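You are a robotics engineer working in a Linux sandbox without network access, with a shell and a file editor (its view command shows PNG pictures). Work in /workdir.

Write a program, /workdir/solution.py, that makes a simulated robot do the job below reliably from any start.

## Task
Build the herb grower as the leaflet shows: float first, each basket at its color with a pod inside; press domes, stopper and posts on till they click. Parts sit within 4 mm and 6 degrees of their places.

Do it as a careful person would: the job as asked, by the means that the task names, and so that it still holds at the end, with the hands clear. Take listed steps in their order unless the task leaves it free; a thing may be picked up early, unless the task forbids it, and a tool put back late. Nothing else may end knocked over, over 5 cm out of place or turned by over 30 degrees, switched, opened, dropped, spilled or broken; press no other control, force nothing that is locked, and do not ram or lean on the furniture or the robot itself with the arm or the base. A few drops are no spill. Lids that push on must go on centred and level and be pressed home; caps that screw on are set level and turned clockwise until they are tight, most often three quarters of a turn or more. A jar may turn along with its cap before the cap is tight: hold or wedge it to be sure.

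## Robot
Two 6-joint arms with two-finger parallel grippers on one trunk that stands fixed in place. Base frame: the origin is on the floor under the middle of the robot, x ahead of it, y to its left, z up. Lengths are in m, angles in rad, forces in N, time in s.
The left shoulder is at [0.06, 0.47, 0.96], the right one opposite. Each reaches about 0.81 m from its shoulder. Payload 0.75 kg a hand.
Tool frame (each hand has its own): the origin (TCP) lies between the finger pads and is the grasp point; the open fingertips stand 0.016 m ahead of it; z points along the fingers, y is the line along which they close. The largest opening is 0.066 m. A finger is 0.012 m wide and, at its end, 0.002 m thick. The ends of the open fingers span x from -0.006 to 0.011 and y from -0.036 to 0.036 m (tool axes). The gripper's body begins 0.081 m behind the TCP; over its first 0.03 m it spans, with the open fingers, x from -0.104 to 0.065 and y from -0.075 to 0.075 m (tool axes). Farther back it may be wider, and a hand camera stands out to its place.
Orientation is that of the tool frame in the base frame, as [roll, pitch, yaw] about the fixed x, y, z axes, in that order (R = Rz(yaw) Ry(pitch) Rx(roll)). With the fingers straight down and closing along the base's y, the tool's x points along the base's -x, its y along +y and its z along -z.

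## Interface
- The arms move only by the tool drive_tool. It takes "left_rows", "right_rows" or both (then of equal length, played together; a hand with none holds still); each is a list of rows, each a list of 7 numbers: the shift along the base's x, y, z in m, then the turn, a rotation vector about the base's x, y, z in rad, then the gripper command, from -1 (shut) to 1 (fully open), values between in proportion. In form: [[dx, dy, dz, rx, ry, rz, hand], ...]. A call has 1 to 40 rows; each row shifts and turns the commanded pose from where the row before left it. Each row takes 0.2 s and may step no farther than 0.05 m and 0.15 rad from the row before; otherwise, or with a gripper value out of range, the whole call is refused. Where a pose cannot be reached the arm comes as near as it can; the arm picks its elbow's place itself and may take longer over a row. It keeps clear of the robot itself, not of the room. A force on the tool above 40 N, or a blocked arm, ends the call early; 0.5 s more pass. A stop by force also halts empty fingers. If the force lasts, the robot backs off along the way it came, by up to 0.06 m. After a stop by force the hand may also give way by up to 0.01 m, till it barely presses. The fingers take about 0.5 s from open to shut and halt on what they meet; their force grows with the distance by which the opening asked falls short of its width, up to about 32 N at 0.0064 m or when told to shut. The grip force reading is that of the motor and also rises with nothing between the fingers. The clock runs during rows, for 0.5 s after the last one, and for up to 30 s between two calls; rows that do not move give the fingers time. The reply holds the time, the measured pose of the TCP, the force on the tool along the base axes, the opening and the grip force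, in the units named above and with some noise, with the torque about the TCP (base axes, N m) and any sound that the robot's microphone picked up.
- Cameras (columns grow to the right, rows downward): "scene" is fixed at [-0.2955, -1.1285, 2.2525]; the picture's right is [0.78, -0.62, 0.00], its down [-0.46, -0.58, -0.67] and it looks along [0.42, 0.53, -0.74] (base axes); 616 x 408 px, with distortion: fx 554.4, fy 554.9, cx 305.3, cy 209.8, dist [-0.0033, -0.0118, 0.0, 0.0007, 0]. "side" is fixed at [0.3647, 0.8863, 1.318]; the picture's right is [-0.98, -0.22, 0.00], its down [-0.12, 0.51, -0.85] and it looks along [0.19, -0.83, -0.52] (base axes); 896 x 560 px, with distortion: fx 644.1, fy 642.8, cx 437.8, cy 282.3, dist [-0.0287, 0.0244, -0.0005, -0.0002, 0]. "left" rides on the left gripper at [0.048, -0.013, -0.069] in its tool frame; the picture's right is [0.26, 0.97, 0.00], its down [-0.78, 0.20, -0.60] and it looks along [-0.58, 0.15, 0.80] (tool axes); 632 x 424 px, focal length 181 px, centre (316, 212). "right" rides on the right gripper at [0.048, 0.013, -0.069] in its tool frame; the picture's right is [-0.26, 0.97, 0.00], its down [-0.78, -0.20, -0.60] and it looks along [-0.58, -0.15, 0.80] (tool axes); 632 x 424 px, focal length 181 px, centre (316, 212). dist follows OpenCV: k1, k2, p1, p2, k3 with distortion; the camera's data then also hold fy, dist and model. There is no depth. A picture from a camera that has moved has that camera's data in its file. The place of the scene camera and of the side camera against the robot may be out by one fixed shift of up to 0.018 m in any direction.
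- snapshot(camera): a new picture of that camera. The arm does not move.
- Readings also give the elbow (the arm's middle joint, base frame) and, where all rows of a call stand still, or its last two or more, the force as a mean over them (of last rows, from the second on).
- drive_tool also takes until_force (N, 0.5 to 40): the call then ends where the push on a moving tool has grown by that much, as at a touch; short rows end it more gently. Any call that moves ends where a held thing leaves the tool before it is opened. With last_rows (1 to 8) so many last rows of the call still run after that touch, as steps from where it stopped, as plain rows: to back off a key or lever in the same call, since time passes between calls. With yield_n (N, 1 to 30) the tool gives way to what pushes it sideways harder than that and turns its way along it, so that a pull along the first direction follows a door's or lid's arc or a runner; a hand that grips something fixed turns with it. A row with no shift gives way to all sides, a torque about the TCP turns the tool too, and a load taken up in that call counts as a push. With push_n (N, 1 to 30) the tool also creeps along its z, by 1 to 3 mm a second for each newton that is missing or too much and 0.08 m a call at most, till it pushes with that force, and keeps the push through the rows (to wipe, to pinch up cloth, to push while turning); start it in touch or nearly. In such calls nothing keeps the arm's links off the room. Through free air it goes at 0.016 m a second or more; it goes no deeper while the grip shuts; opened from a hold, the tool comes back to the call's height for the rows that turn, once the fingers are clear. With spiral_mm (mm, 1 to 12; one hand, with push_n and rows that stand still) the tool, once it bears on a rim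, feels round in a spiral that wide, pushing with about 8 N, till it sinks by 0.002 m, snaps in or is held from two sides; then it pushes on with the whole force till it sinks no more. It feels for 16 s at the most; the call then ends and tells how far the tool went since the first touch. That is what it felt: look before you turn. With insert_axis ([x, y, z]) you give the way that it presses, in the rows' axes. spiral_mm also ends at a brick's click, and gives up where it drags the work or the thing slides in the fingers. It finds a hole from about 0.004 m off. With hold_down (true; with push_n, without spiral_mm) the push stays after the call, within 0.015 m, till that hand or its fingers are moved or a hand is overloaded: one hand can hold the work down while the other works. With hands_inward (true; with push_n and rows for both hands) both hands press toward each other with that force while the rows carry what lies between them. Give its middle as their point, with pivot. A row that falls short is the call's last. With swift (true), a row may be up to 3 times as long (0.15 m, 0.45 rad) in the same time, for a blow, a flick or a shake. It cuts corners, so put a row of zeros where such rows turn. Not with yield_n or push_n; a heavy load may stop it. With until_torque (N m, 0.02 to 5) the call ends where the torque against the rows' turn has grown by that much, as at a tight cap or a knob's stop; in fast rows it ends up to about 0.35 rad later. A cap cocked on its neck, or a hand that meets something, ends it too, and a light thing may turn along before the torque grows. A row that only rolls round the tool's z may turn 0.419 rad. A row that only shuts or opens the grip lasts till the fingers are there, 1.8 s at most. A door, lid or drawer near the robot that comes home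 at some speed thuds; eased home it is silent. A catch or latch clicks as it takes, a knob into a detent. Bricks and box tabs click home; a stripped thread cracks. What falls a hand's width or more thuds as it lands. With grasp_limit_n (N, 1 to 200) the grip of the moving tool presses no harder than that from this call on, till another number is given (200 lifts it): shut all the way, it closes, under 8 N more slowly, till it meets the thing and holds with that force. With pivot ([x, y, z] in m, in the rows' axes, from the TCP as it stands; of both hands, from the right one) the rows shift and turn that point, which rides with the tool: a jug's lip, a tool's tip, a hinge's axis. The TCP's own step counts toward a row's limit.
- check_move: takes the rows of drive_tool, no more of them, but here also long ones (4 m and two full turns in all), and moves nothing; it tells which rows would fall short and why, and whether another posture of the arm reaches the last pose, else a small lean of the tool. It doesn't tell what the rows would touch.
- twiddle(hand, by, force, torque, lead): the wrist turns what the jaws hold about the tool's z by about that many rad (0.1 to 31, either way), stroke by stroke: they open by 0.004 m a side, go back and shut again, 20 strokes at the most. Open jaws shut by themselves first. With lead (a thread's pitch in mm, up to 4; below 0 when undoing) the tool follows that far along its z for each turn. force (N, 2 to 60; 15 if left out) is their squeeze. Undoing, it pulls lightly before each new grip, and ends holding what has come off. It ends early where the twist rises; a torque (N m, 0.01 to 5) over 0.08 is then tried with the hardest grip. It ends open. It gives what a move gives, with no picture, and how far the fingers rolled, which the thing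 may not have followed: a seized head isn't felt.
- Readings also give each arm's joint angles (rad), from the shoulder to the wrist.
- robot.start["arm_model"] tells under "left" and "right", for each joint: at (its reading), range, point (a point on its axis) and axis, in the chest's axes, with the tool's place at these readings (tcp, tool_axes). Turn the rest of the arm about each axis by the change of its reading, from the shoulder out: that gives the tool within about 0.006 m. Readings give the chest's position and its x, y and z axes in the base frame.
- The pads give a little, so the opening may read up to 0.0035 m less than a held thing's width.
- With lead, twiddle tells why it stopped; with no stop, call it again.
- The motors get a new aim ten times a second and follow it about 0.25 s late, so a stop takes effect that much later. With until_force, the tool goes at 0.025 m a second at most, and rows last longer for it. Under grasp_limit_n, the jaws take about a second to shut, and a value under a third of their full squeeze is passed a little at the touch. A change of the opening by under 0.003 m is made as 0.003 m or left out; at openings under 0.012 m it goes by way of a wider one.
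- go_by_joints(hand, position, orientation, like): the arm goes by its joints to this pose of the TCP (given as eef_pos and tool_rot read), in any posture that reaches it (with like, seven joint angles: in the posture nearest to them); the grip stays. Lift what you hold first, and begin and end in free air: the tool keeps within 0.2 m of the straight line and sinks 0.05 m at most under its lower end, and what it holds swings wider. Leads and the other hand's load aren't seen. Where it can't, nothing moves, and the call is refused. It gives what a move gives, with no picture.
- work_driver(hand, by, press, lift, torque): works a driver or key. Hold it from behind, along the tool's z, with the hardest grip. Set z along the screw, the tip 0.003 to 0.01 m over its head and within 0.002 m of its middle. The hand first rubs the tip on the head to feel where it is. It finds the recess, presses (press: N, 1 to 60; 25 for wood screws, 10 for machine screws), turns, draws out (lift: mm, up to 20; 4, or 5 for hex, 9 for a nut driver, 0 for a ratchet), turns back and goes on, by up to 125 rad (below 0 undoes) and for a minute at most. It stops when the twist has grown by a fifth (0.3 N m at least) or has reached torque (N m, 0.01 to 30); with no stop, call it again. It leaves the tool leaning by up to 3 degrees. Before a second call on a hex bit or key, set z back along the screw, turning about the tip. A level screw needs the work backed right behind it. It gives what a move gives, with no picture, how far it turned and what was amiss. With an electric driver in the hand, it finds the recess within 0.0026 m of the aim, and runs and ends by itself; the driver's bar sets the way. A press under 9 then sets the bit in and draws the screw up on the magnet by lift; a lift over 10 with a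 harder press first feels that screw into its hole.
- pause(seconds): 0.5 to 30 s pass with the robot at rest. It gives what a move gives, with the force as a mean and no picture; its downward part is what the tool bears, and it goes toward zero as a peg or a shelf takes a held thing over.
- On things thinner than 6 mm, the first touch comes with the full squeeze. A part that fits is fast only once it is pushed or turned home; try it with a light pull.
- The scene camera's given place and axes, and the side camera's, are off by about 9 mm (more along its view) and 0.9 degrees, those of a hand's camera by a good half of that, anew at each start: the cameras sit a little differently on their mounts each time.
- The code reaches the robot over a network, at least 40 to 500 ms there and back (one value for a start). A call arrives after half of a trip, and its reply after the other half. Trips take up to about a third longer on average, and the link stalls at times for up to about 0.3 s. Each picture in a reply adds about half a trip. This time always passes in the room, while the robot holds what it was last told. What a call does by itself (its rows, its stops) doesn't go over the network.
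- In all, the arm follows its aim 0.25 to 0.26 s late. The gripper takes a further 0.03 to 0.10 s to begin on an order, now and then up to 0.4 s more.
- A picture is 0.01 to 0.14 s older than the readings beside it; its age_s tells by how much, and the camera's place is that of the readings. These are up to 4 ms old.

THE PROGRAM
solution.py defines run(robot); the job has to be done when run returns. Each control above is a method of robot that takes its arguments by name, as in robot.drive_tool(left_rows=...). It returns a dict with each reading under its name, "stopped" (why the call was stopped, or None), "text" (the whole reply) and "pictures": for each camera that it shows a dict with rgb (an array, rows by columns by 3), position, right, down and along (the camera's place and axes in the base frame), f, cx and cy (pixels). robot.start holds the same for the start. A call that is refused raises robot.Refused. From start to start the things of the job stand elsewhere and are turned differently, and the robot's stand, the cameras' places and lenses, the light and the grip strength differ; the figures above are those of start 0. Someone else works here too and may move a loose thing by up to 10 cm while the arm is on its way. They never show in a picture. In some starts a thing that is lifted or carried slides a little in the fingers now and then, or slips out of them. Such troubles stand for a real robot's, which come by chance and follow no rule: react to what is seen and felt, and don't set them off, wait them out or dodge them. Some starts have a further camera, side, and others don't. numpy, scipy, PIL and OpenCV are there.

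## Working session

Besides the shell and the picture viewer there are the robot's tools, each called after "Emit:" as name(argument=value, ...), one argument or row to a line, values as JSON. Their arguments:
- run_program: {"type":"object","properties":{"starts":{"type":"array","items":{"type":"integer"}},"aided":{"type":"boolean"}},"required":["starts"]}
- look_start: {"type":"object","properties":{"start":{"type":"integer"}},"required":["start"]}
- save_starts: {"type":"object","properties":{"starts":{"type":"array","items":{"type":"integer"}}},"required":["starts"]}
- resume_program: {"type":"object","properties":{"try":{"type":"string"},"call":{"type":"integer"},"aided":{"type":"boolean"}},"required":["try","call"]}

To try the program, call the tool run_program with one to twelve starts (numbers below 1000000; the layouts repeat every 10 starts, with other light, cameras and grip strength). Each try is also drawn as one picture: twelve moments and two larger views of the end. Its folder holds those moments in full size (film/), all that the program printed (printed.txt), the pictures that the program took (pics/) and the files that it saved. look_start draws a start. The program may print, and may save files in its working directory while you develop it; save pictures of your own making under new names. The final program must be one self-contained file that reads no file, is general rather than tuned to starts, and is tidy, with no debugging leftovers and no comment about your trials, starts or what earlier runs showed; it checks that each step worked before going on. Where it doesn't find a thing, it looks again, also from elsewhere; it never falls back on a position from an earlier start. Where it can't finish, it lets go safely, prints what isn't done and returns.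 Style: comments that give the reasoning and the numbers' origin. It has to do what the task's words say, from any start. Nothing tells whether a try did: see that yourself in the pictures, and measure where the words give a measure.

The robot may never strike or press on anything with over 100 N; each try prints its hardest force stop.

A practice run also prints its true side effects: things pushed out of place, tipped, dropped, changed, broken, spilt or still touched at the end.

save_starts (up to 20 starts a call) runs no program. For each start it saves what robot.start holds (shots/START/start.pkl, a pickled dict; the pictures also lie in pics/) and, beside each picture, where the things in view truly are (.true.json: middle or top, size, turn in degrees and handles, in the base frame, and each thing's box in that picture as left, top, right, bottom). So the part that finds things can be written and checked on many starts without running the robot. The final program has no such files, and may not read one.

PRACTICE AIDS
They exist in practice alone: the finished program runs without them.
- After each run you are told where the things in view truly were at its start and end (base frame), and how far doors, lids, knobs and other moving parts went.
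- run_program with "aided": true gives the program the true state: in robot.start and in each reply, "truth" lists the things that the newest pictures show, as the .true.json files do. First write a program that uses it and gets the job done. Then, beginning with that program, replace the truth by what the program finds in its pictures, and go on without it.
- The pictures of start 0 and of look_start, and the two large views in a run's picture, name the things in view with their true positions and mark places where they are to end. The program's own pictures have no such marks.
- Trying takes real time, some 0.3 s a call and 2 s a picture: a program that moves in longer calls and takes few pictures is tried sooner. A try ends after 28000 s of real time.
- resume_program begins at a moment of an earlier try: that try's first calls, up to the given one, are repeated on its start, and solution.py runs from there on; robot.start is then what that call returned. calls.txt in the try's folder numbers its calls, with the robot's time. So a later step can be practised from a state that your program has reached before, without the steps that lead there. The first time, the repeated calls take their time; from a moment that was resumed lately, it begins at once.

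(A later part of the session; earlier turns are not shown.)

```bash
cd /workdir && cat src/h_eyes.py src/e_fit.py src/c_view.py
```

```text
# ---------------------------------------------------------------- looking

# Tool poses that show the whole work place, 6 cm above the tallest part, and that turn the hand
# enough to calibrate the arm: x, y (m), heading and tilt (degrees).
SURVEY = {"left": [(.50, .45, 0, 10), (.53, .47, -60, 5), (.57, .48, -110, 15), (.48, .37, -160, -15), (.56, .37, 65, 15),
                   (.51, .40, -20, 30), (.52, .29, -80, 25), (.45, .18, -35, 25), (.44, .13, 35, 10), (.50, .25, -130, 10)],
          "right": [(.49, -.31, 0, 10), (.55, -.33, 75, 15), (.52, -.25, 130, 5), (.45, -.30, 170, -20), (.55, -.35, 20, 35),
                    (.51, -.28, -50, 10), (.49, -.19, 40, 25), (.42, -.12, -15, 15), (.47, -.13, 105, 15), (.42, -.08, 55, 40)]}
SURVEY_HEIGHT = {"left": 1.0, "right": 0.98}
WORK_PLACE = (0.3, -0.6), (0.88, 0.76)
FOUND = 0.28                # a thing that is there scores about 0.5, a bare place at most 0.15
PADS = (TIP - 5 * UP) * MM  # where the fingertips bear on a thing, in the tool frame


def usual(thing):
    """The least share of its edges that a thing usually shows in a close picture. A dome's are faint,
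    and a post mirrors its surroundings."""
    return 0.5 if thing.shape in (DOME, POST) else 0.62


def levelled(thing):
    """The thing's pose without a lean that is too slight to be real."""
    if lean_of(thing.pose) > min(6 * DEG, 6 * MM / (thing.shape.height if thing.shape.round else thing.shape.radius)):
        return thing.pose
    R = turn(2, heading_of(thing.pose))
    return pose(thing.middle - R @ thing.shape.middle, R)


class Eyes:
    """Keeps the room's picture of the things true."""

    def __init__(self, room, arms):
        self.room, self.arms, self.surveys = room, arms, 0

    def park(self, arm):
        home = pose([0.28, 0.56 * arm.side, 1.08], tool_axes(0.3 * arm.side, 0))
        if norm(arm.tcp - home[:3, 3]) > 0.05:
            self.room.travel(arm, home)

    def use(self, arm):
        """Only one arm is over the table at a time."""
        for other in self.arms:
            if other is not arm:
                self.park(other)

    def survey(self):
        """Pictures of the whole work place; each survey looks from other sides than the one before."""
        views, swivel = [], (0, 25, -25)[self.surveys % 3]
        self.surveys += 1
        for arm in self.arms:
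            self.use(arm)
            for x, y, heading, tilt in SURVEY[arm.name]:
                T = pose([x, y, SURVEY_HEIGHT[arm.name]], tool_axes((heading + swivel) * DEG, tilt * DEG))
                if arm.slack(arm.ik(T)) > 0 and self.room.clearance(arm, arm.ik(T), arm.opening, loaded=True) > 0.02:
                    self.room.travel(arm, T)
                    views.append(arm.look())
        return views

    def locate(self, alike, poses, views):
        """Gives things of one kind the best of these poses, once fitted. Returns those that got none."""
        missing = list(alike)
        others = [thing for thing in self.room.things if thing not in alike]
        for score, edges, paint, trial in second_thoughts(alike[0], ranked(alike[0], poses, views, others), views, others):
            taken = any(norm(trial.middle - thing.middle) < 0.02 for thing in alike if thing not in missing)
            clear = trial.shape.round or alike[0].pose is None or edges > usual(trial) - 0.04
            if missing and score > FOUND and clear and not taken:
                thing = missing.pop(0)
                say('locate', thing.name, edges, paint, 'lean', lean_of(trial.pose) / DEG, trial.middle * 1000, '' if thing.pose is None else (trial.middle - thing.middle) * 1000)  #dev
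                self.put(thing, levelled(trial))
            elif missing and not taken: say('  weak', trial.name, edges, paint, trial.middle * 1000)  #dev
        return missing

    def put(self, thing, T):
        """The trough, and once it is on the deck, stand for all that is mounted."""
        if thing in self.room.work and thing is self.anchor:
            self.room.move_work(thing.pose, T)
        thing.pose = T
        if thing not in self.room.things:
            self.room.things.append(thing)

    @property
    def anchor(self):
        return next((thing for thing in self.room.work if thing.shape is DECK), self.room.work[0])

    def candidates(self, thing, views, low, high, places):
        """Poses that a thing's paint suggests: on the table or a tray, or on the deck once that is on."""
        room = self.room
        if thing.shape is POST:
            return tipped(thing.at(pose(thing.pose[:3, 3]))) if lean_of(thing.pose) < 30 * DEG else []
        poses = guesses(thing, views, room.table, low, high, places)
        if not thing.shape.round and thing.pose is not None:
            # Left at its seat, a long part may ride 16 mm high on the posts' pins or the float's stem.
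            level = thing.middle[2] - thing.shape.middle[2] - thing.shape.rests[0][1]
            for raised in (0, 8 * MM, 16 * MM) if level > room.table + 0.02 else ():
                poses += guesses(thing, views, level + raised, low, high, 1)
            # A close look may not show which end is which, but no push turns a thing right round.
            return [T @ pose(R=turn(2, np.pi * (T[:3, 0] @ thing.pose[:3, 0] < 0))) for T in poses]
        if thing.shape.clear and room.work:
            thing = Thing(thing.name, thing.shape, thing.paints + ["grey"])
            poses += guesses(thing, views, room.table, low, high, places)
        if room.work and self.anchor.shape is DECK and thing.shape.round:
            def over_deck(T):
                return (np.abs(place(inverse(self.anchor.pose) @ T, thing.shape.middle)[:2]) < DECK.box[1, :2]).all()

            poses = [T for T in poses if not over_deck(T)]
            if (np.abs(self.anchor.middle[:2] - np.add(low, high) / 2) < np.subtract(high, low) / 2 + 0.13).all():
                poses += filter(over_deck, guesses(thing, views, room.table + (RIM + 3) * MM, low, high, places))
        return poses

    def looks(self, arm, thing, distance, count):
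        self.use(arm)
        views = []
        for _ in range(count):
            views.append(self.room.look_at(arm, thing, distance + 0.5 * thing.shape.radius, views))
        return views

    def inspect(self, thing, arm):
        """Finds out from two sides how a thing lies. If it has gone, it is looked for in the 10 cm
        around, then everywhere."""
        thing.views, work = [], self.room.work
        if thing.shape is TROUGH:
            self.put(thing, shifted(thing.pose, (self.room.table - thing.pose[2, 3]) * UP))
        for reach, distance, count in ((0.02, 0.17, 2), (0.13, 0.27, 3), (None, 0, 0)):
            views = self.looks(arm, thing, distance, count) if reach else self.survey()
            if count == 2 and thing is not self.anchor and self.anchor.distance(thing.middle[None], 1)[0] < 0.04:
                self.follow_work(views)
            spot = thing.middle[:2]
            area = (spot - reach - thing.shape.radius, spot + reach + thing.shape.radius) if reach else WORK_PLACE
            missing = self.locate([thing], [thing.pose] + self.candidates(thing, views, *area, 2), views)
            for view in views: note('inspect', view, [thing], self.room)  #dev
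            if missing:
                continue
            if count != 2:
                views = self.looks(arm, thing, 0.17, 2)
                self.confirm(thing, views, 3, 3, 3 * (lean_of(thing.pose) > 0))
            thing.views = views
            for other in self.room.things:
                if other is not thing and other.shape.round and other not in work + [arm.held]:
                    if norm(other.middle - thing.middle) < 0.12:
                        self.confirm(other, views, 2.5, 2)
            return
        raise Trouble(f"the {thing.name} is nowhere to be seen")

    def measure(self, thing, arm):
        """Makes the pose of a part in its seat exact. If it is not there, it is left without views,
        to be searched for."""
        views = self.looks(arm, thing, 0.17, 2)
        self.follow_work(views)
        if thing.shape is POST and not thing.clicked:
            self.locate([thing], self.candidates(thing, views, *WORK_PLACE, 1), views)
        there = self.confirm(thing, views, 0.8 if thing.shape is POST else 1.5, 2.5, 1.5) or 0
        thing.views = views if there > usual(thing) or thing.clicked else []
        for view in views: note('measure', view, [thing], self.room)  #dev

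    def confirm(self, thing, views, shift, height, lean=None):
        """How well a thing shows where it was, as the share of its edges: 0 if it is not there, None if
        the pictures show too little of that place. If it is there, its pose is made exact. Shift, height
        (mm) and lean (degrees) say how far off it may be; unless told otherwise, a level thing stays level."""
        trial, views = thing.at(thing.pose), showing(thing, views)
        others = [other for other in self.room.things if other is not thing]
        if sum(len(view.edges(thing, others)[0]) for view in views) < (20 if thing.shape.round else 35):
            say('confirm', thing.name, 'hidden')  #dev
            return None
        lean = 2 * (lean_of(thing.pose) > 1 * DEG or thing.shape is POST) if lean is None else lean
        edges = fit(trial, views, spread(trial, shift, height, lean, 2 if thing.shape.round else 1), others)
        paint = likeness(trial, views, others) if thing.shape.round and not thing.shape.clear else 1
        say('confirm', thing.name, edges, paint, (trial.middle - thing.middle) * 1000, gap(thing.pose, trial.pose)[3:] / DEG)  #dev
        if edges < usual(thing) - 0.12 or paint < 0.15:
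            return 0
        self.put(thing, trial.pose)
        return edges

    def follow_work(self, views):
        """Keeps track of the trough and all that is on it. Past a long part so little of it shows
        that the fit could slide along the line of sight, so its height is then taken as known."""
        hidden = views[0].arm.held and not views[0].arm.held.shape.round
        if self.confirm(self.anchor, views, *((1.2, 0.3) if hidden else (2.5, 1.5))) == 0:
            self.anchor.views = []
            note('work gone', views[-1], [self.anchor], self.room)  #dev
            raise Trouble("the trough is not where it was")

    def in_hand(self, arm, view):
        """Measures how the held thing sits, and returns the share of its edges that fit. The pads fix
        it across; along them it may have slid or swung. One picture tells little of its distance or of
        a short thing's swing, so the way it was taken counts till it has clearly changed."""
        thing, R, pads = arm.held, view.tool[:3, :3], place(view.tool, PADS)
        others, results = [other for other in self.room.things if other is not thing], []
        down = -UP - R[:, 1] * (R[:, 1] @ -UP)
        step = min(10 * MM / thing.shape.radius, 11 * DEG)
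        swings = [k * step for k in sorted(range(-6, 7), key=abs) if abs(k) * step < 40 * DEG]
        slips = [(slide, turn(1, swing)) for slide in (0, 5 * MM, 10 * MM) for swing in swings]
        if thing.shape is DECK:                 # the pads have only its 8 mm edge, so it also tips endwise
            slips = [(0, turn(1, swing) @ turn(0, tip)) for swing in swings[:7] for tip in swings[:5]]
        if thing.shape is POST:                 # its top, close to the camera, stands in front of the fingers
            view = view.without_fingers()
            slips = [(slide * MM, turn(1, swing * DEG)) for slide in (0, -4, 4, 8, 12, 16, 20) for swing in sorted(range(-15, 16, 3), key=abs)]
        loose = 1 if arm.took.grasp.width else 2.5
        swing = 2 * loose * min(1, thing.shape.radius / 0.05) ** 3
        for slide, slip in slips:
            trial = thing.at(shifted(view.tool @ pose(PADS, slip) @ pose(-PADS) @ arm.first_hold, slide * down))
            S = np.zeros((6, 7))
            S[:3, :3] = loose * R * [1 * MM, 0.5 * MM, 1 * MM]
            S[3:, 3:6] = R * np.array([loose, 3.5 if results else swing, loose]) * DEG
            S[:3, 3:6], S[:3, 6] = np.cross(S[3:, 3:6].T, trial.pose[:3, 3] - pads).T, down * (2.5 if results else 1) * MM
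            edges, paint = fit(trial, [view], S, others, shake=0.15 * MM), likeness(trial, [view], others)
            if thing.shape is POST:
                score = edges + ends_shown(trial, view, others) - 0.04 * bool(results) - 0.004 * abs(slide / MM)
            else:
                # By chance a wrong pose finds up to 0.15 more of its edges than a fair one; a real slip shows far more.
                score = edges + 0.2 * paint * (not thing.shape.clear) - (0.18 if thing.shape.round else 0.06) * bool(results)
            results.append((score, edges, paint, trial))
            if len(results) == 1 and edges > 0.82 and thing.shape is not POST:
                break
        _, edges, paint, trial = best = max(results, key=lambda result: result[0])
        hold = inverse(view.tool) @ trial.pose
        say('in hand', thing.name, [r[3] for r in results].index(trial), edges, paint, 'first', results[0][1], results[0][2], (place(hold @ inverse(arm.first_hold), PADS) - PADS) * 1000, gap(arm.first_hold, hold)[3:] / DEG, 'w', arm.opening * 1000)  #dev
        if edges > (0.4 if best is results[0] else 0.6):
            arm.hold, thing.pose = hold, arm.tool @ hold
            if best is not results[0]:
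                arm.first_hold = hold
        return edges

    def label_colours(self, deck, views, colours):
        """The colours in the order of the deck's labels."""
        patch = np.array([(x, y, PLATE) for x in range(-20, 21, 4) for y in (-10, -8, 8, 10)])
        points = np.array([carry(deck.pose, (patch + [*label, 0]) * MM) for label in LABELS])
        share = {colour: votes(showing(deck, views)[:6], [colour], points).mean(1) for colour in colours}
        say('labels', {c: np.round(s * 100) for c, s in share.items()})  #dev
        return max(itertools.permutations(colours), key=lambda order: sum(share[c][k] for k, c in enumerate(order)))


# ---------------------------------------------------------------- fitting shapes to pictures

def fit(thing, views, spread, others=(), reaches=(4, 3, 2, 1.5, 1, 1), shake=0.5 * MM):
    """Moves a thing till its edges lie on the pictures' steps, and returns the share of them that do.
    The spread says how far it may be from where it was: a matrix whose columns are such steps.
    Shake is how far each camera may be from its reckoned place."""
    start, size = thing.pose, spread.shape[1]
    x = np.zeros(size)                      # in units of the spread
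    for reach in reaches:
        H, g, found, sought = np.eye(size), x.copy(), 0, 5
        for view in views:
            points, planes = view.edges(thing, others)
            if len(points) < 5:
                continue
            # A step of reach beyond the first is a pixel, or 1.5 mm where that is more.
            wide = 1 + (reach - 1) * np.clip(1.5 * MM * view.f / np.median(view.project(points)[1]), 1, 4)
            off, sure, scale = view.steps_near(points, planes, wide)
            # Edge points less than 4 pixels apart share their errors and count as one.
            crowd = np.minimum(1, scale * 2.5 * MM / 4)
            weight = crowd * sure / (1 + (off / (0.6 * wide)) ** 2) / (0.5 ** 2 + (0.3 * MM * scale) ** 2)
            # Blur and round corners make a thing look up to a pixel larger or smaller all round, just as
            # if it were nearer or farther. That and the shake are each picture's own unknowns.
            swell = planes @ unit(points.mean(0) - view.eye)
            swell *= (0.7 + 0.2 * MM * scale) / max(swell.std(), 1e-3)
            J = np.c_[scale[:, None] * np.c_[planes, np.cross(points - start[:3, 3], planes)] @ spread, off]
            own = np.c_[scale[:, None] * planes * shake, swell]
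            mixed = own.T @ (weight[:, None] * J)
            A = J.T @ (weight[:, None] * J) - mixed.T @ np.linalg.solve(own.T @ (weight[:, None] * own) + np.eye(4), mixed)
            H, g = H + A[:-1, :-1], g - A[:-1, -1]
            found, sought = found + (crowd * sure * (np.abs(off) < 0.8 + 0.4 * MM * scale)).sum(), sought + crowd.sum()
        x -= np.linalg.solve(H, g)
        thing.pose = nudged(start, spread @ x)
    return found / sought


def ends_shown(thing, view, others):
    """The share of a slender thing's cross edges that lie on strong steps; its sides fit however far it slides."""
    points, planes = view.edges(thing, others)
    across = np.abs(planes @ thing.pose[:3, 2]) > 0.15
    if not across.any():
        return 0
    off, sure, scale = view.steps_near(points[across], planes[across], 1)
    return (sure ** 4 * (np.abs(off) < 0.8 + 0.2 * MM * scale)).sum() / (across.sum() + 5)


# ---------------------------------------------------------------- pictures

# A finger's blade and its root, as fitted to their outline in the hand camera's pictures: corners
# in tool x, y beyond the pad, and tool z.
FINGER = [np.array(corners) * MM for corners in (
    [(x, y, 16.8) for x in (-1.7, 9) for y in (-1, 2.7)] + [(-22, 3.5, -42), (23, 2, -32), (19, 24.5, -35)],
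    [(-20, 4, -42), (-16, 11, -91), (39, 3, -66), (19, -1, -36), (24, 12, -43), (22.5, 34, -40), (36, 12, -68), (-14, 47, -72)])]

# Colours as measured in pictures, against the camera's white: the logarithms of red/green, of
# blue/green and of the brightness, then how far each varies with the shading.
PAINTS = {"white": (0.0, -0.01, -0.15, 0.035, 0.035, 0.2), "grey": (-0.015, 0.045, -0.72, 0.03, 0.03, 0.3),
          "clear": (-0.09, 0.04, -0.5, 0.03, 0.03, 0.2), "table": (0.155, -0.135, -1.0, 0.045, 0.045, 0.25),
          "peat": (0.28, -0.22, -1.4, 0.05, 0.05, 0.35), "bamboo": (0.14, -0.34, -0.31, 0.05, 0.07, 0.15),
          "cork": (0.27, -0.38, -0.7, 0.06, 0.07, 0.3), "orange": (0.68, -0.65, -1.06, 0.15, 0.15, 0.3),
          "green": (-0.48, -0.62, -1.4, 0.18, 0.25, 0.6), "purple": (0.3, 0.65, -1.25, 0.13, 0.22, 0.6),
          "yellow": (0.22, -0.9, -0.9, 0.11, 0.25, 0.55), "red": (1.0, -0.03, -1.45, 0.33, 0.12, 0.6),
          "blue": (-0.42, 0.45, -1.15, 0.12, 0.12, 0.55), "other": (0.0, 0.0, -1.5, 0.6, 0.6, 1.2)}
LIT_TRAY = (-0.025, 0.048, -0.58)           # the open part of a tray, likewise


def hue_of(rgb):
    shade = np.log(np.asarray(rgb, np.float32) + 8)
    return shade @ np.float32([[1, 0, 1 / 3], [-1, -1, 1 / 3], [0, 1, 1 / 3]])


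class View:
    """A hand camera's picture, with the joint readings that it was taken at."""

    def __init__(self, arm, picture, read):
        self.arm, self.read, self.opening = arm, read, arm.opening
        self.rgb = np.ascontiguousarray(picture["rgb"][..., :3])
        self.f, self.centre = picture["f"], np.array([picture["cx"], picture["cy"]]) - 0.5
        self.labels = self.labelled = None
        self.update()

    def tone(self):
        """On a log scale a step counts the same in light and shade. Colour counts double, as the
        clear domes differ from the tray in little else."""
        shade = np.log(self.rgb.astype(np.float32) + 30)
        return 2 * shade - shade.mean(-1, keepdims=True)

    def update(self):
        self.tool = self.arm.fk(self.read + self.arm.errors[:6])
        self.camera = self.arm.camera_at(self.read, self.arm.errors)
        self.eye = self.camera[:3, 3]
        self.clear = np.zeros(self.rgb.shape[:2], np.uint8)
        self.clear[2:-2, 2:-2] = 1
        for piece, side in itertools.product(FINGER, (1, -1)):
            corners = (piece + [0, self.opening / 2, 0]) * [1, side, 1]
            pixels = np.clip(self.project(carry(self.tool, corners))[0], -2e4, 2e4)
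            cv2.fillConvexPoly(self.clear, cv2.convexHull(np.int32(pixels)), 0)

    def without_fingers(self):
        view = copy.copy(self)
        view.clear = np.pad(np.ones_like(self.clear[2:-2, 2:-2]), 2)
        return view

    def shows(self, paints):
        """Whether each pixel's likeliest paint is one of these."""
        if self.labelled is not self.arm.paints:
            hue = hue_of(cv2.GaussianBlur(self.rgb, (3, 3), 0))
            costs = [cv2.transform(np.square(hue - p[:3]), 0.5 / np.square([p[3:]])) + np.log(p[3:]).sum() for p in self.arm.paints]
            self.labels, self.labelled = np.argmin(costs, 0).astype(np.uint8), self.arm.paints
            self.labels[(self.rgb.min(-1) > 215) & (self.rgb.max(-1) > 250)] = list(PAINTS).index("white")
        return np.isin(list(PAINTS), paints)[self.labels]

    def project(self, points):
        """Pixels and depths of points."""
        local = (points - self.eye) @ self.camera[:3, :3]
        depth = np.maximum(local[..., 2], 1e-6)
        return self.centre + self.f * local[..., :2] / depth[..., None], depth

    def rays(self, pixels):
        flat = (np.asarray(pixels, float) - self.centre) / self.f
        return unit(np.concatenate([flat, np.ones_like(flat[..., :1])], -1) @ self.camera[:3, :3].T)

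    def at(self, image, pixels):
        """An image's nearest values at pixels; those outside it take the border's."""
        column = np.clip(pixels[..., 0] + 0.5, 0, image.shape[1] - 1).astype(int)
        return image[np.clip(pixels[..., 1] + 0.5, 0, image.shape[0] - 1).astype(int), column]

    def unhidden(self, points, things):
        """Which points no thing stands in front of."""
        steps = np.r_[np.arange(1, 30, 2), np.arange(30, 340, 4)] * MM
        toward, seen = unit(self.eye - points), np.ones(len(points), bool)
        for thing in things:
            # Most things are nowhere near the sight lines, and of the others only the box needs walking through.
            near = np.flatnonzero(seen & (norm(np.cross(thing.middle - points, toward)) < thing.shape.radius))
            if len(near):
                start, along = carry(inverse(thing.pose), points[near]), toward[near] @ thing.pose[:3, :3] + 1e-12
                ends = np.sort((thing.shape.box[:, None] - start) / along, 0)
                enter, leave = np.maximum(ends[0].max(1), 0), np.minimum(ends[1].min(1), norm(self.eye - points[near]))
                far = enter[:, None] + steps[steps < (leave - enter).max()]
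                ray, k = np.nonzero(far < leave[:, None])
                seen[near[ray[thing.shape.distance(start[ray] + far[ray, k, None] * along[ray]) < -0.3 * MM]]] = False
        return seen

    def edges(self, thing, others):
        """The thing's edges that this picture can show: their points, and the normals of the planes
        through them and the eye."""
        rows = thing.shape.edges(place(inverse(thing.pose), self.eye))
        points = carry(thing.pose, rows[:, :3])
        planes = np.cross(rows[:, 3:] @ thing.pose[:3, :3].T, unit(points - self.eye))
        pixels, depth = self.project(points)
        keep = (self.at(self.clear, pixels) > 0) & (depth > 0.03) & (norm(planes) > 0.2)
        keep[keep] = self.unhidden(points[keep], [other for other in others if other is not thing] + [thing] * (not thing.shape.clear))
        return points[keep], unit(planes[keep])

    def steps_near(self, points, planes, reach):
        """Looks across each edge for a step in the picture, about reach pixels to either side.
        Returns how far off it is (pixels), how sure it is (0 to 1), and pixels per metre there."""
        pixels, depth = self.project(points)
        across = (planes @ self.camera[:3, :3])[:, :2]
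        scale, across = self.f / depth / norm(across), unit(across)
        offsets = np.arange(-int(4 * reach + 4), int(4 * reach + 5)) / 2
        line = pixels[:, None] + offsets[:, None] * across[:, None]
        beside = (across[:, ::-1] * [1, -1])[:, None]
        tone = sum(cv2.remap(self.tone, np.float32(line + k * beside), None, cv2.INTER_LINEAR) for k in (-1, 0, 1)) / 3
        step = norm(tone[:, 3:] - tone[:, :-3]) * (self.at(self.clear, line[:, 3:]) & self.at(self.clear, line[:, :-3]))
        before, here, after, offsets = step[:, :-2], step[:, 1:-1], step[:, 2:], offsets[2:-3] + 0.25
        # Grain makes steps of about 0.03; from 0.1 on a step is surely an edge.
        sure = ((here > before) & (here >= after) & (before > 0) & (after > 0)) * here ** 2 / (here ** 2 + 0.07 ** 2)
        best = (sure * here ** 0.3 * np.exp(-0.5 * (offsets / reach) ** 2)).argmax(1)
        before, here, after, sure = (a[np.arange(len(best)), best] for a in (before, here, after, sure))
        return offsets[best] + 0.25 * (after - before) / np.maximum(2 * here - before - after, 1e-6) * (sure > 0), sure, scale
```

```bash
cd /workdir && cat src/j_job.py src/c_parts.py
```

```text
# ---------------------------------------------------------------- the job

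COLOURS = ("green", "purple", "yellow", "red")
REACH = 0.737               # from the shoulder to fingertips on the table, tilted by 45 degrees


class Job:
    def __init__(self, robot):
        self.arms = [Arm(robot, "left"), Arm(robot, "right")]
        self.room = Room()
        self.eyes, self.planner = Eyes(self.room, self.arms), Planner(self.room, self.arms)
        self.hands = Hands(self.room, self.eyes)
        self.trough, self.deck = Thing("trough", TROUGH, ["white"]), Thing("deck", DECK, ["bamboo"])
        self.lamp, self.float = Thing("lamp bar", LAMP, ["white"]), Thing("float", FLOAT, ["cork", "orange"])
        self.stopper = Thing("stopper", STOPPER, ["blue"])
        self.baskets = [Thing(f"{colour} basket", BASKET, [colour]) for colour in COLOURS]
        self.pods = [Thing("pod", POD, ["peat"]) for _ in COLOURS]
        self.domes = [Thing("dome", DOME, ["clear"]) for _ in COLOURS]
        self.posts = [Thing("post", POST) for _ in SOCKETS]
        self.trays = [Thing("small tray", SMALL_TRAY, ["grey", "clear"]), Thing("large tray", LARGE_TRAY, ["grey", "clear", "bamboo"])]
        self.leaflet = Thing("leaflet", LEAFLET, ["white"])
        self.left_to_do, self.drags = ["everything"], 0

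    def take_stock(self):
        """Calibrates the arms and finds all things, the large and plain ones first."""
        eyes, room, views = self.eyes, self.room, []
        for arm in self.arms:
            self.hands.rise(arm, max(1.04 - arm.tcp[2], 0.005))
        kinds = [[thing] for thing in (self.leaflet, self.trough, self.deck, self.lamp, *self.baskets, self.float, self.stopper)]
        kinds += [self.pods, self.trays[:1], self.domes, self.trays[1:], self.posts]
        for _ in range(3):
            views += eyes.survey()
            calibrate(self.arms, views)
            for k, alike in enumerate(kinds):
                if k == 0 or alike and alike[0].shape is DOME:
                    for arm in self.arms:
                        arm.paints = paints_of([view for view in views if view.arm is arm], self.trays[0])
                kinds[k] = alike and eyes.locate(alike, self.places_for(alike, views), views)
            if not any(kinds):
                break
        else:
            raise Trouble("these are nowhere to be seen: " + ", ".join(thing.name for alike in kinds for thing in alike))
        room.table, room.work = np.mean([tray.pose[2, 3] for tray in self.trays]), [self.trough]
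        # The lamp bar looks the same either way round; it is taken to lie as the deck beside it does.
        if self.lamp.pose[:3, 0] @ self.deck.pose[:3, 0] < 0:
            self.lamp.pose = self.lamp.pose @ pose(R=turn(2, np.pi))
        order = eyes.label_colours(self.deck, views, COLOURS)
        self.baskets = [self.baskets[COLOURS.index(colour)] for colour in order]
        note('stock', views[-1], [], room)  #dev

    def places_for(self, alike, views):
        """The large tray is mostly covered and the posts have no colour, so what they are next to leads to them."""
        shape, tray = alike[0].shape, self.trays[1]
        if shape is LEAFLET:
            return leaflet_guesses(views, self.room.table)
        if shape is POST:
            return [] if tray.pose is None else [tray.pose @ pose(np.array([*socket, 8]) * MM) for socket in SOCKETS]
        if shape is LARGE_TRAY:
            return [] if self.deck.pose is None else [self.deck.pose @ pose([0, -0.062, -0.020])]
        return self.eyes.candidates(alike[0], views, *WORK_PLACE, len(alike) + 2)

    def stages(self):
        """The leaflet's steps: for each seat the parts that fit it."""
        trough, deck = [self.trough], [self.deck]
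        ears = [Seat("post", trough, (x, 0, EAR_TOP - POST_PIN), POST_PIN, 10, clicks=True) for x in (-EAR_X, EAR_X)]
        return [[(Seat("float", trough, (*STEM_HOLE, FLOOR), 34, 7), [self.float])],
                [(Seat("deck", trough, (0, 0, RIM), 28, 4), deck)],
                [(Seat(basket.name, deck, (*hole, PLATE - FLANGE), FLANGE, 6), [basket])
                 for basket, hole in zip(self.baskets, BASKET_HOLES)],
                [(Seat(f"pod in the {basket.name}", [basket], (0, 0, 3), 29, 7, slides=26), self.pods) for basket in self.baskets],
                [(Seat(f"dome on the {basket.name}", [basket], (0, 0, COLLAR), 12, 5, clicks=True), self.domes)
                 for basket in self.baskets],
                [(Seat("stopper", deck, (*FILL_HOLE, PLATE - PLUG), PLUG, 5.5, clicks=True), [self.stopper])],
                [(ear, self.posts) for ear in ears],
                [(Seat("lamp bar", self.posts, (0, 0, POST_SHOULDER), 16.5, 5.5), [self.lamp])]]

    def nearest_arm(self, thing):
        return min(self.arms, key=lambda arm: norm(arm.shoulder - thing.middle) + 0.3 * norm(arm.tcp - thing.middle))

    def place_trough(self):
        """Drags the trough nearer if the deck, a post or the lamp bar would hardly reach it."""
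        pin = EAR_TOP - POST_PIN
        loads = [(self.deck, (0, 0, RIM)), (self.lamp, (0, 0, pin + POST_SHOULDER))]
        loads += [(post, (x, 0, pin)) for post, x in zip(self.posts, (-EAR_X, EAR_X))]
        while not self.trough.views:
            self.eyes.inspect(self.trough, self.nearest_arm(self.trough))
            goal = self.planner.better_place(self.trough, [(thing, pose(np.array(point) * MM)) for thing, point in loads])
            if goal is not None and self.drags < 4:
                self.drags, self.trough.views = self.drags + 1, []
                self.hands.drag(self.trough, self.planner.wall_pinch(self.trough, goal), goal)

    def recover(self, thing):
        """After a mishap the part is looked at anew, and also for whether it has left the hand."""
        thing.views = []
        for arm in self.arms:
            if arm.held:
                arm.ease()
                if arm.opening < 2 * MM:
                    arm.held, thing.askew, thing.rested = None, False, False
                    thing.pose = thing.shape.resting(thing.middle * [1, 1, 0] + self.room.table * UP)
                    self.hands.rise(arm, 0.03)

    def fetch(self, basket):
        """Rolls a basket nearer that lies too far off to be gripped. The float, held by its stem, serves
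        as a longer finger."""
        arm = min(self.arms, key=lambda arm: norm(arm.shoulder - basket.middle))
        for _ in range(16):
            holder = next((arm for arm in self.arms if arm.held), None)
            doubt = 0 if basket.views else 0.015
            if norm((basket.middle - arm.shoulder)[:2]) + doubt < REACH or abs(basket.pose[2, 2]) > 0.5:
                return
            try:
                if not holder:
                    self.place_trough()
                if not basket.views:
                    self.eyes.inspect(basket, holder or arm)
                elif not holder and not self.float.views:
                    self.eyes.inspect(self.float, self.nearest_arm(self.float))
                else:
                    rolled, way = self.planner.rolling(basket, arm)
                    move = self.planner.next_move(self.float, way[0])
                    say('fetch', move.arm.name, bool(holder), move.last, move.cost)  #dev
                    if not holder:
                        self.hands.pick(self.float, move)
                    elif move.last:
                        self.hands.roll(basket, move, rolled, way)
                    else:
                        self.hands.set_down(holder, move.tool, holder.hold)
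            except Trouble as trouble:
                say('TROUBLE', trouble)  #dev
                self.recover(self.float)

    def advance(self, thing, seat):
        """One step of the part's way to its seat."""
        holder = next((arm for arm in self.arms if arm.held is thing), None)
        anchor = self.eyes.anchor
        if holder and not anchor.views and not thing.shape.round:
            self.hands.put_back(holder)         # a long part hides too much to search with it in hand
        elif not anchor.views and anchor is self.trough and not holder:
            self.place_trough()
        elif not anchor.views:
            self.eyes.inspect(anchor, holder or self.nearest_arm(anchor))
        elif holder:
            try:
                move = self.planner.next_move(thing, seat.release)
            except Trouble:
                self.hands.put_back(holder)
                raise
            say('place', thing.name, move.arm.name, move.last, move.cost)  #dev
            self.hands.insert(move, seat) if move.last else self.hands.set_down(holder, move.tool, holder.hold)
        elif not thing.views:
            self.eyes.inspect(thing, self.nearest_arm(thing))
        elif seat.holds(thing):
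            self.room.work.append(thing)
        else:
            move = self.planner.pick(thing, seat.release)
            say('pick', thing.name, move.arm.name, move.cost)  #dev
            # A long part will hide its seat, so that is measured first.
            unseen = [base for base in seat.bases if move.last and not thing.shape.round and not base.seen_by(move.arm)]
            if unseen:
                (self.eyes.inspect if unseen[0] is anchor else self.eyes.measure)(unseen[0], move.arm)
            elif not thing.seen_by(move.arm):
                self.eyes.inspect(thing, move.arm)
            else:
                self.hands.pick(thing, move)

    def secure(self, thing, seat):
        """Presses on a part till it clicks. One that sits well and has stood three hard presses is in."""
        if not self.eyes.anchor.views:
            self.eyes.inspect(self.eyes.anchor, self.nearest_arm(thing))
        move, clicks = self.planner.pushing(thing), [arm.clicks for arm in self.arms]
        if thing.shape is POST:
            self.eyes.measure(thing, move.arm)
            pressed = bool(thing.views) and self.hands.drive_in(thing, seat, self.planner.pushing(thing))
        else:
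            pressed = self.hands.poke(thing, seat, move)
        thing.clicked, thing.presses = clicks != [arm.clicks for arm in self.arms], thing.presses + pressed
        if thing.clicked:
            thing.askew = False
        elif pressed and thing.presses >= 3 and not thing.askew:
            print(f"The {seat.name} sits in its place, but no click was heard.")
        else:
            self.room.work.remove(thing)
            raise Trouble(f"the {thing.name} does not click")

    def mount(self, thing, seat):
        steps = iter(range(80))
        for patience in reversed(range(10)):
            try:
                while thing not in self.room.work:
                    if next(steps, None) is None:
                        raise Trouble(f"the {thing.name} does not get to its place")
                    self.advance(thing, seat)
                if seat.clicks and not thing.clicked:
                    self.secure(thing, seat)
                return
            except Trouble as trouble:
                say('TROUBLE', trouble)  #dev
                self.recover(thing)
                if not patience:
                    raise

    def build(self):
        self.take_stock()
        stages = self.stages()
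        stages = [stages[k] for k in globals().get('ONLY', range(8))]  #dev
        self.left_to_do = [seat.name for stage in stages for seat, _ in stage]
        for basket in self.baskets:
            self.fetch(basket)
        for stage in stages:
            while stage:
                # Standing parts go first and near ones before far ones: that makes room round the others.
                seat, thing = min(((seat, thing) for seat, parts in stage for thing in parts if thing not in self.room.work),
                                  key=lambda pair: (lean_of(pair[1].pose) > 0.5) + norm(self.nearest_arm(pair[1]).shoulder - pair[1].middle))
                say('=====', seat.name)  #dev
                if thing.shape is LAMP and (self.posts[1].middle - self.posts[0].middle) @ self.trough.pose[:3, 0] < 0:
                    self.posts.reverse()
                self.mount(thing, seat)
                stage[:] = [entry for entry in stage if entry[0] is not seat]
                self.left_to_do.remove(seat.name)

    def clear_away(self):
        for arm in sorted(self.arms, key=lambda arm: not arm.held):
            try:
                if arm.held:
                    self.hands.put_away(arm)
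                self.eyes.park(arm)
            except Trouble as trouble:
                print(f"The {arm.name} hand stays where it is: {trouble}.")


def run(robot):
    robot = Log(robot)  #dev
    job = Job(robot)
    try:
        job.build()
    except Trouble as trouble:
        print(f"Stopped because {trouble}. Not done: {', '.join(job.left_to_do)}.")
    job.clear_away()


# The kit and its two trays, as measured in close pictures. Weights are in N. Most feet have a
# 2 mm chamfer, so the lowest edge that shows lies that much above the support.
EAR_X, EAR_TOP, RIM, FLOOR, PLATE = 141, 50, 66, 6, 8
FLANGE, COLLAR, POST_PIN, POST_SHOULDER, PLUG = 43, 46, 18, 158, 8.5
CONE_TIP = -45.5            # where the line through a basket's foot and flange meets its axis
STEM_HOLE, FILL_HOLE = (103, 22), (103, -22)
BASKET_HOLES = [(x, 8) for x in (-100, -48, 4, 56)]
LABELS = [(x, -34) for x, _ in BASKET_HOLES]
RACK_HOLES = [(x, -92) for x in (-114, -38, 38, 114)]
SOCKETS = [(-50, -105), (50, -105)]
TROUGH = Shape(Slab(2, RIM, rounded(260, 110, 11), rounded(249, 99, 6)),
               Turned(ring(35.5, 30, FLOOR, 40), *STEM_HOLE),
               *[Turned(ring(26.4, 10, 2, EAR_TOP), x) for x in (-EAR_X, EAR_X)],
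               hidden=[Slab(0, FLOOR, rounded(256, 106, 9))],
               grasps=[pinch([x, y, RIM - 10], heading + flip, tilt, 10, 5.5, 24)
                       for x, y, heading in [(x, y, 0) for x in range(-100, 101, 25) for y in (-52.2, 52.2)]
                       + [(x, y, 90) for x in (-127.2, 127.2) for y in (-27, 27)]
                       for flip in (0, 180) for tilt in range(-40, 41, 10)])
# The deck is wider than the hand, so a finger goes into each of two neighbouring holes.
DECK = Shape(Slab(2, PLATE, rounded(260, 110, 11), circle(10.5, *STEM_HOLE), circle(23, *FILL_HOLE),
                  *[circle(34, *hole) for hole in BASKET_HOLES]),
             marks=[lines_at(rounded(45.5, 25.5, 0.1, *label), PLATE) for label in LABELS], weight=1.2, rests=[(0, 20)],
             grasps=[pinch([x + 26, y, 4], heading, tilt, 11, 18.5, 19, ((x + 26) / 80) ** 2)
                     for x, y in BASKET_HOLES[:3] for heading in (-90, 90) for tilt in range(-40, 41, 10)])
LAMP = Shape(Slab(2, 14, rounded(310, 40, 11), circle(9.6, -EAR_X), circle(9.6, EAR_X)), weight=1.2, rests=[(0, 20)],
             grasps=[pinch([x, 0, 7], heading, tilt, 10, 40, 16, (x / 22) ** 2)
                     for x in range(-40, 41, 10) for heading in (0, 180) for tilt in range(-40, 41, 10)])
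BASKET = Shape(Turned([(0, 0), (11.1, 0.7), (15.6, FLANGE), (21.4, FLANGE), (21.4, COLLAR), (17.4, COLLAR), (17.4, 58),
                       (14.2, 58), (13.3, FLANGE), (9, 3), (0, 3)]), rests=[(0, 8), (76, 2), (180, 2)],
               grasps=round_grasps(COLLAR + 2.5, 34.8, (FLANGE + 1.5, 42.8), (12, 26)), squeeze=12)
POD = Shape(Turned([(0, 0), (6.5, 0), (8.4, 2), (12.4, 46.5), (0, 47)]), marks=[lines_at(circle(6), 47.5)],
            rests=[(0, 6), (85, 4), (180, 4)], grasps=round_grasps(35, 24.5, (38, 24.5), (14, 20)), squeeze=6)
DOME = Shape(Turned([(0, 0), (20.1, 0)] + [(20.2 * np.cos(a), 13 + 20.2 * np.sin(a)) for a in np.arange(0, 90, 10) * DEG]
                    + [(0, 33.2)]), marks=[lines_at(circle(35.2), 0)], clear=True, rests=[(0, 6), (180, 4)],
             grasps=round_grasps(3, 41), pushes=pushes_on(32), squeeze=30)
FLOAT = Shape(Turned([(0, 0), (11.5, 0), (13.5, 2), (13.5, 20.5), (3.7, 22.5), (3.7, 84), (0, 84)]), rests=[(0, 6), (90, 2)],
              grasps=round_grasps(66, 7.4, (45, 7.4), (11, 27)), squeeze=15)
STOPPER = Shape(Turned([(0, 0), (9.8, 0), (11.7, 2), (11.7, PLUG), (14.7, PLUG), (14.7, 21), (0, 22)]),
                rests=[(0, 4), (90, 2), (180, 4)], grasps=round_grasps(PLUG + 2, 29.4, (14, 29.4)), pushes=pushes_on(21.5))
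# Tilted far back, the camera would look down the post and not see how it sits in the fingers.
POST = Shape(Turned([(0, 0), (4.3, 0), (4.3, POST_PIN), (7.4, POST_PIN), (7.4, POST_SHOULDER), (4.2, POST_SHOULDER),
                     (4.2, 172.5), (2.5, 174.5), (0, 174.5)]), weight=0.5, rests=[(0, 6), (90, 2)],
             grasps=round_grasps(110, 14.8, (100, 14.8), back=10), pushes=pushes_on(POST_SHOULDER + 2.5, 8.4))
LEAFLET = Shape(Slab(-2, 0, rounded(306, 422, 0.1, 153)))       # it stands at 61 degrees
SMALL_TRAY = Shape(Slab(0, 8, rounded(330, 250, 14)),
                   Slab(50, 54, rounded(310, 52, 0.1, 0, -92), *[circle(34, *hole) for hole in RACK_HOLES]),
                   *[Turned(ring(32, 21, 8, 22), x, -22) for x, _ in RACK_HOLES],
                   hidden=[Slab(8, 50, rounded(6, 52, 0.1, x, -92)) for x in (-152, 152)])
LARGE_TRAY = Shape(Slab(0, 8, rounded(330, 250, 14)), *[Turned(ring(23, 11, 8, 25.5), *socket) for socket in SOCKETS],
                   hidden=[Slab(8, 20, rounded(8, 180, 0.1, x, 20)) for x in (-107, 107)])
```

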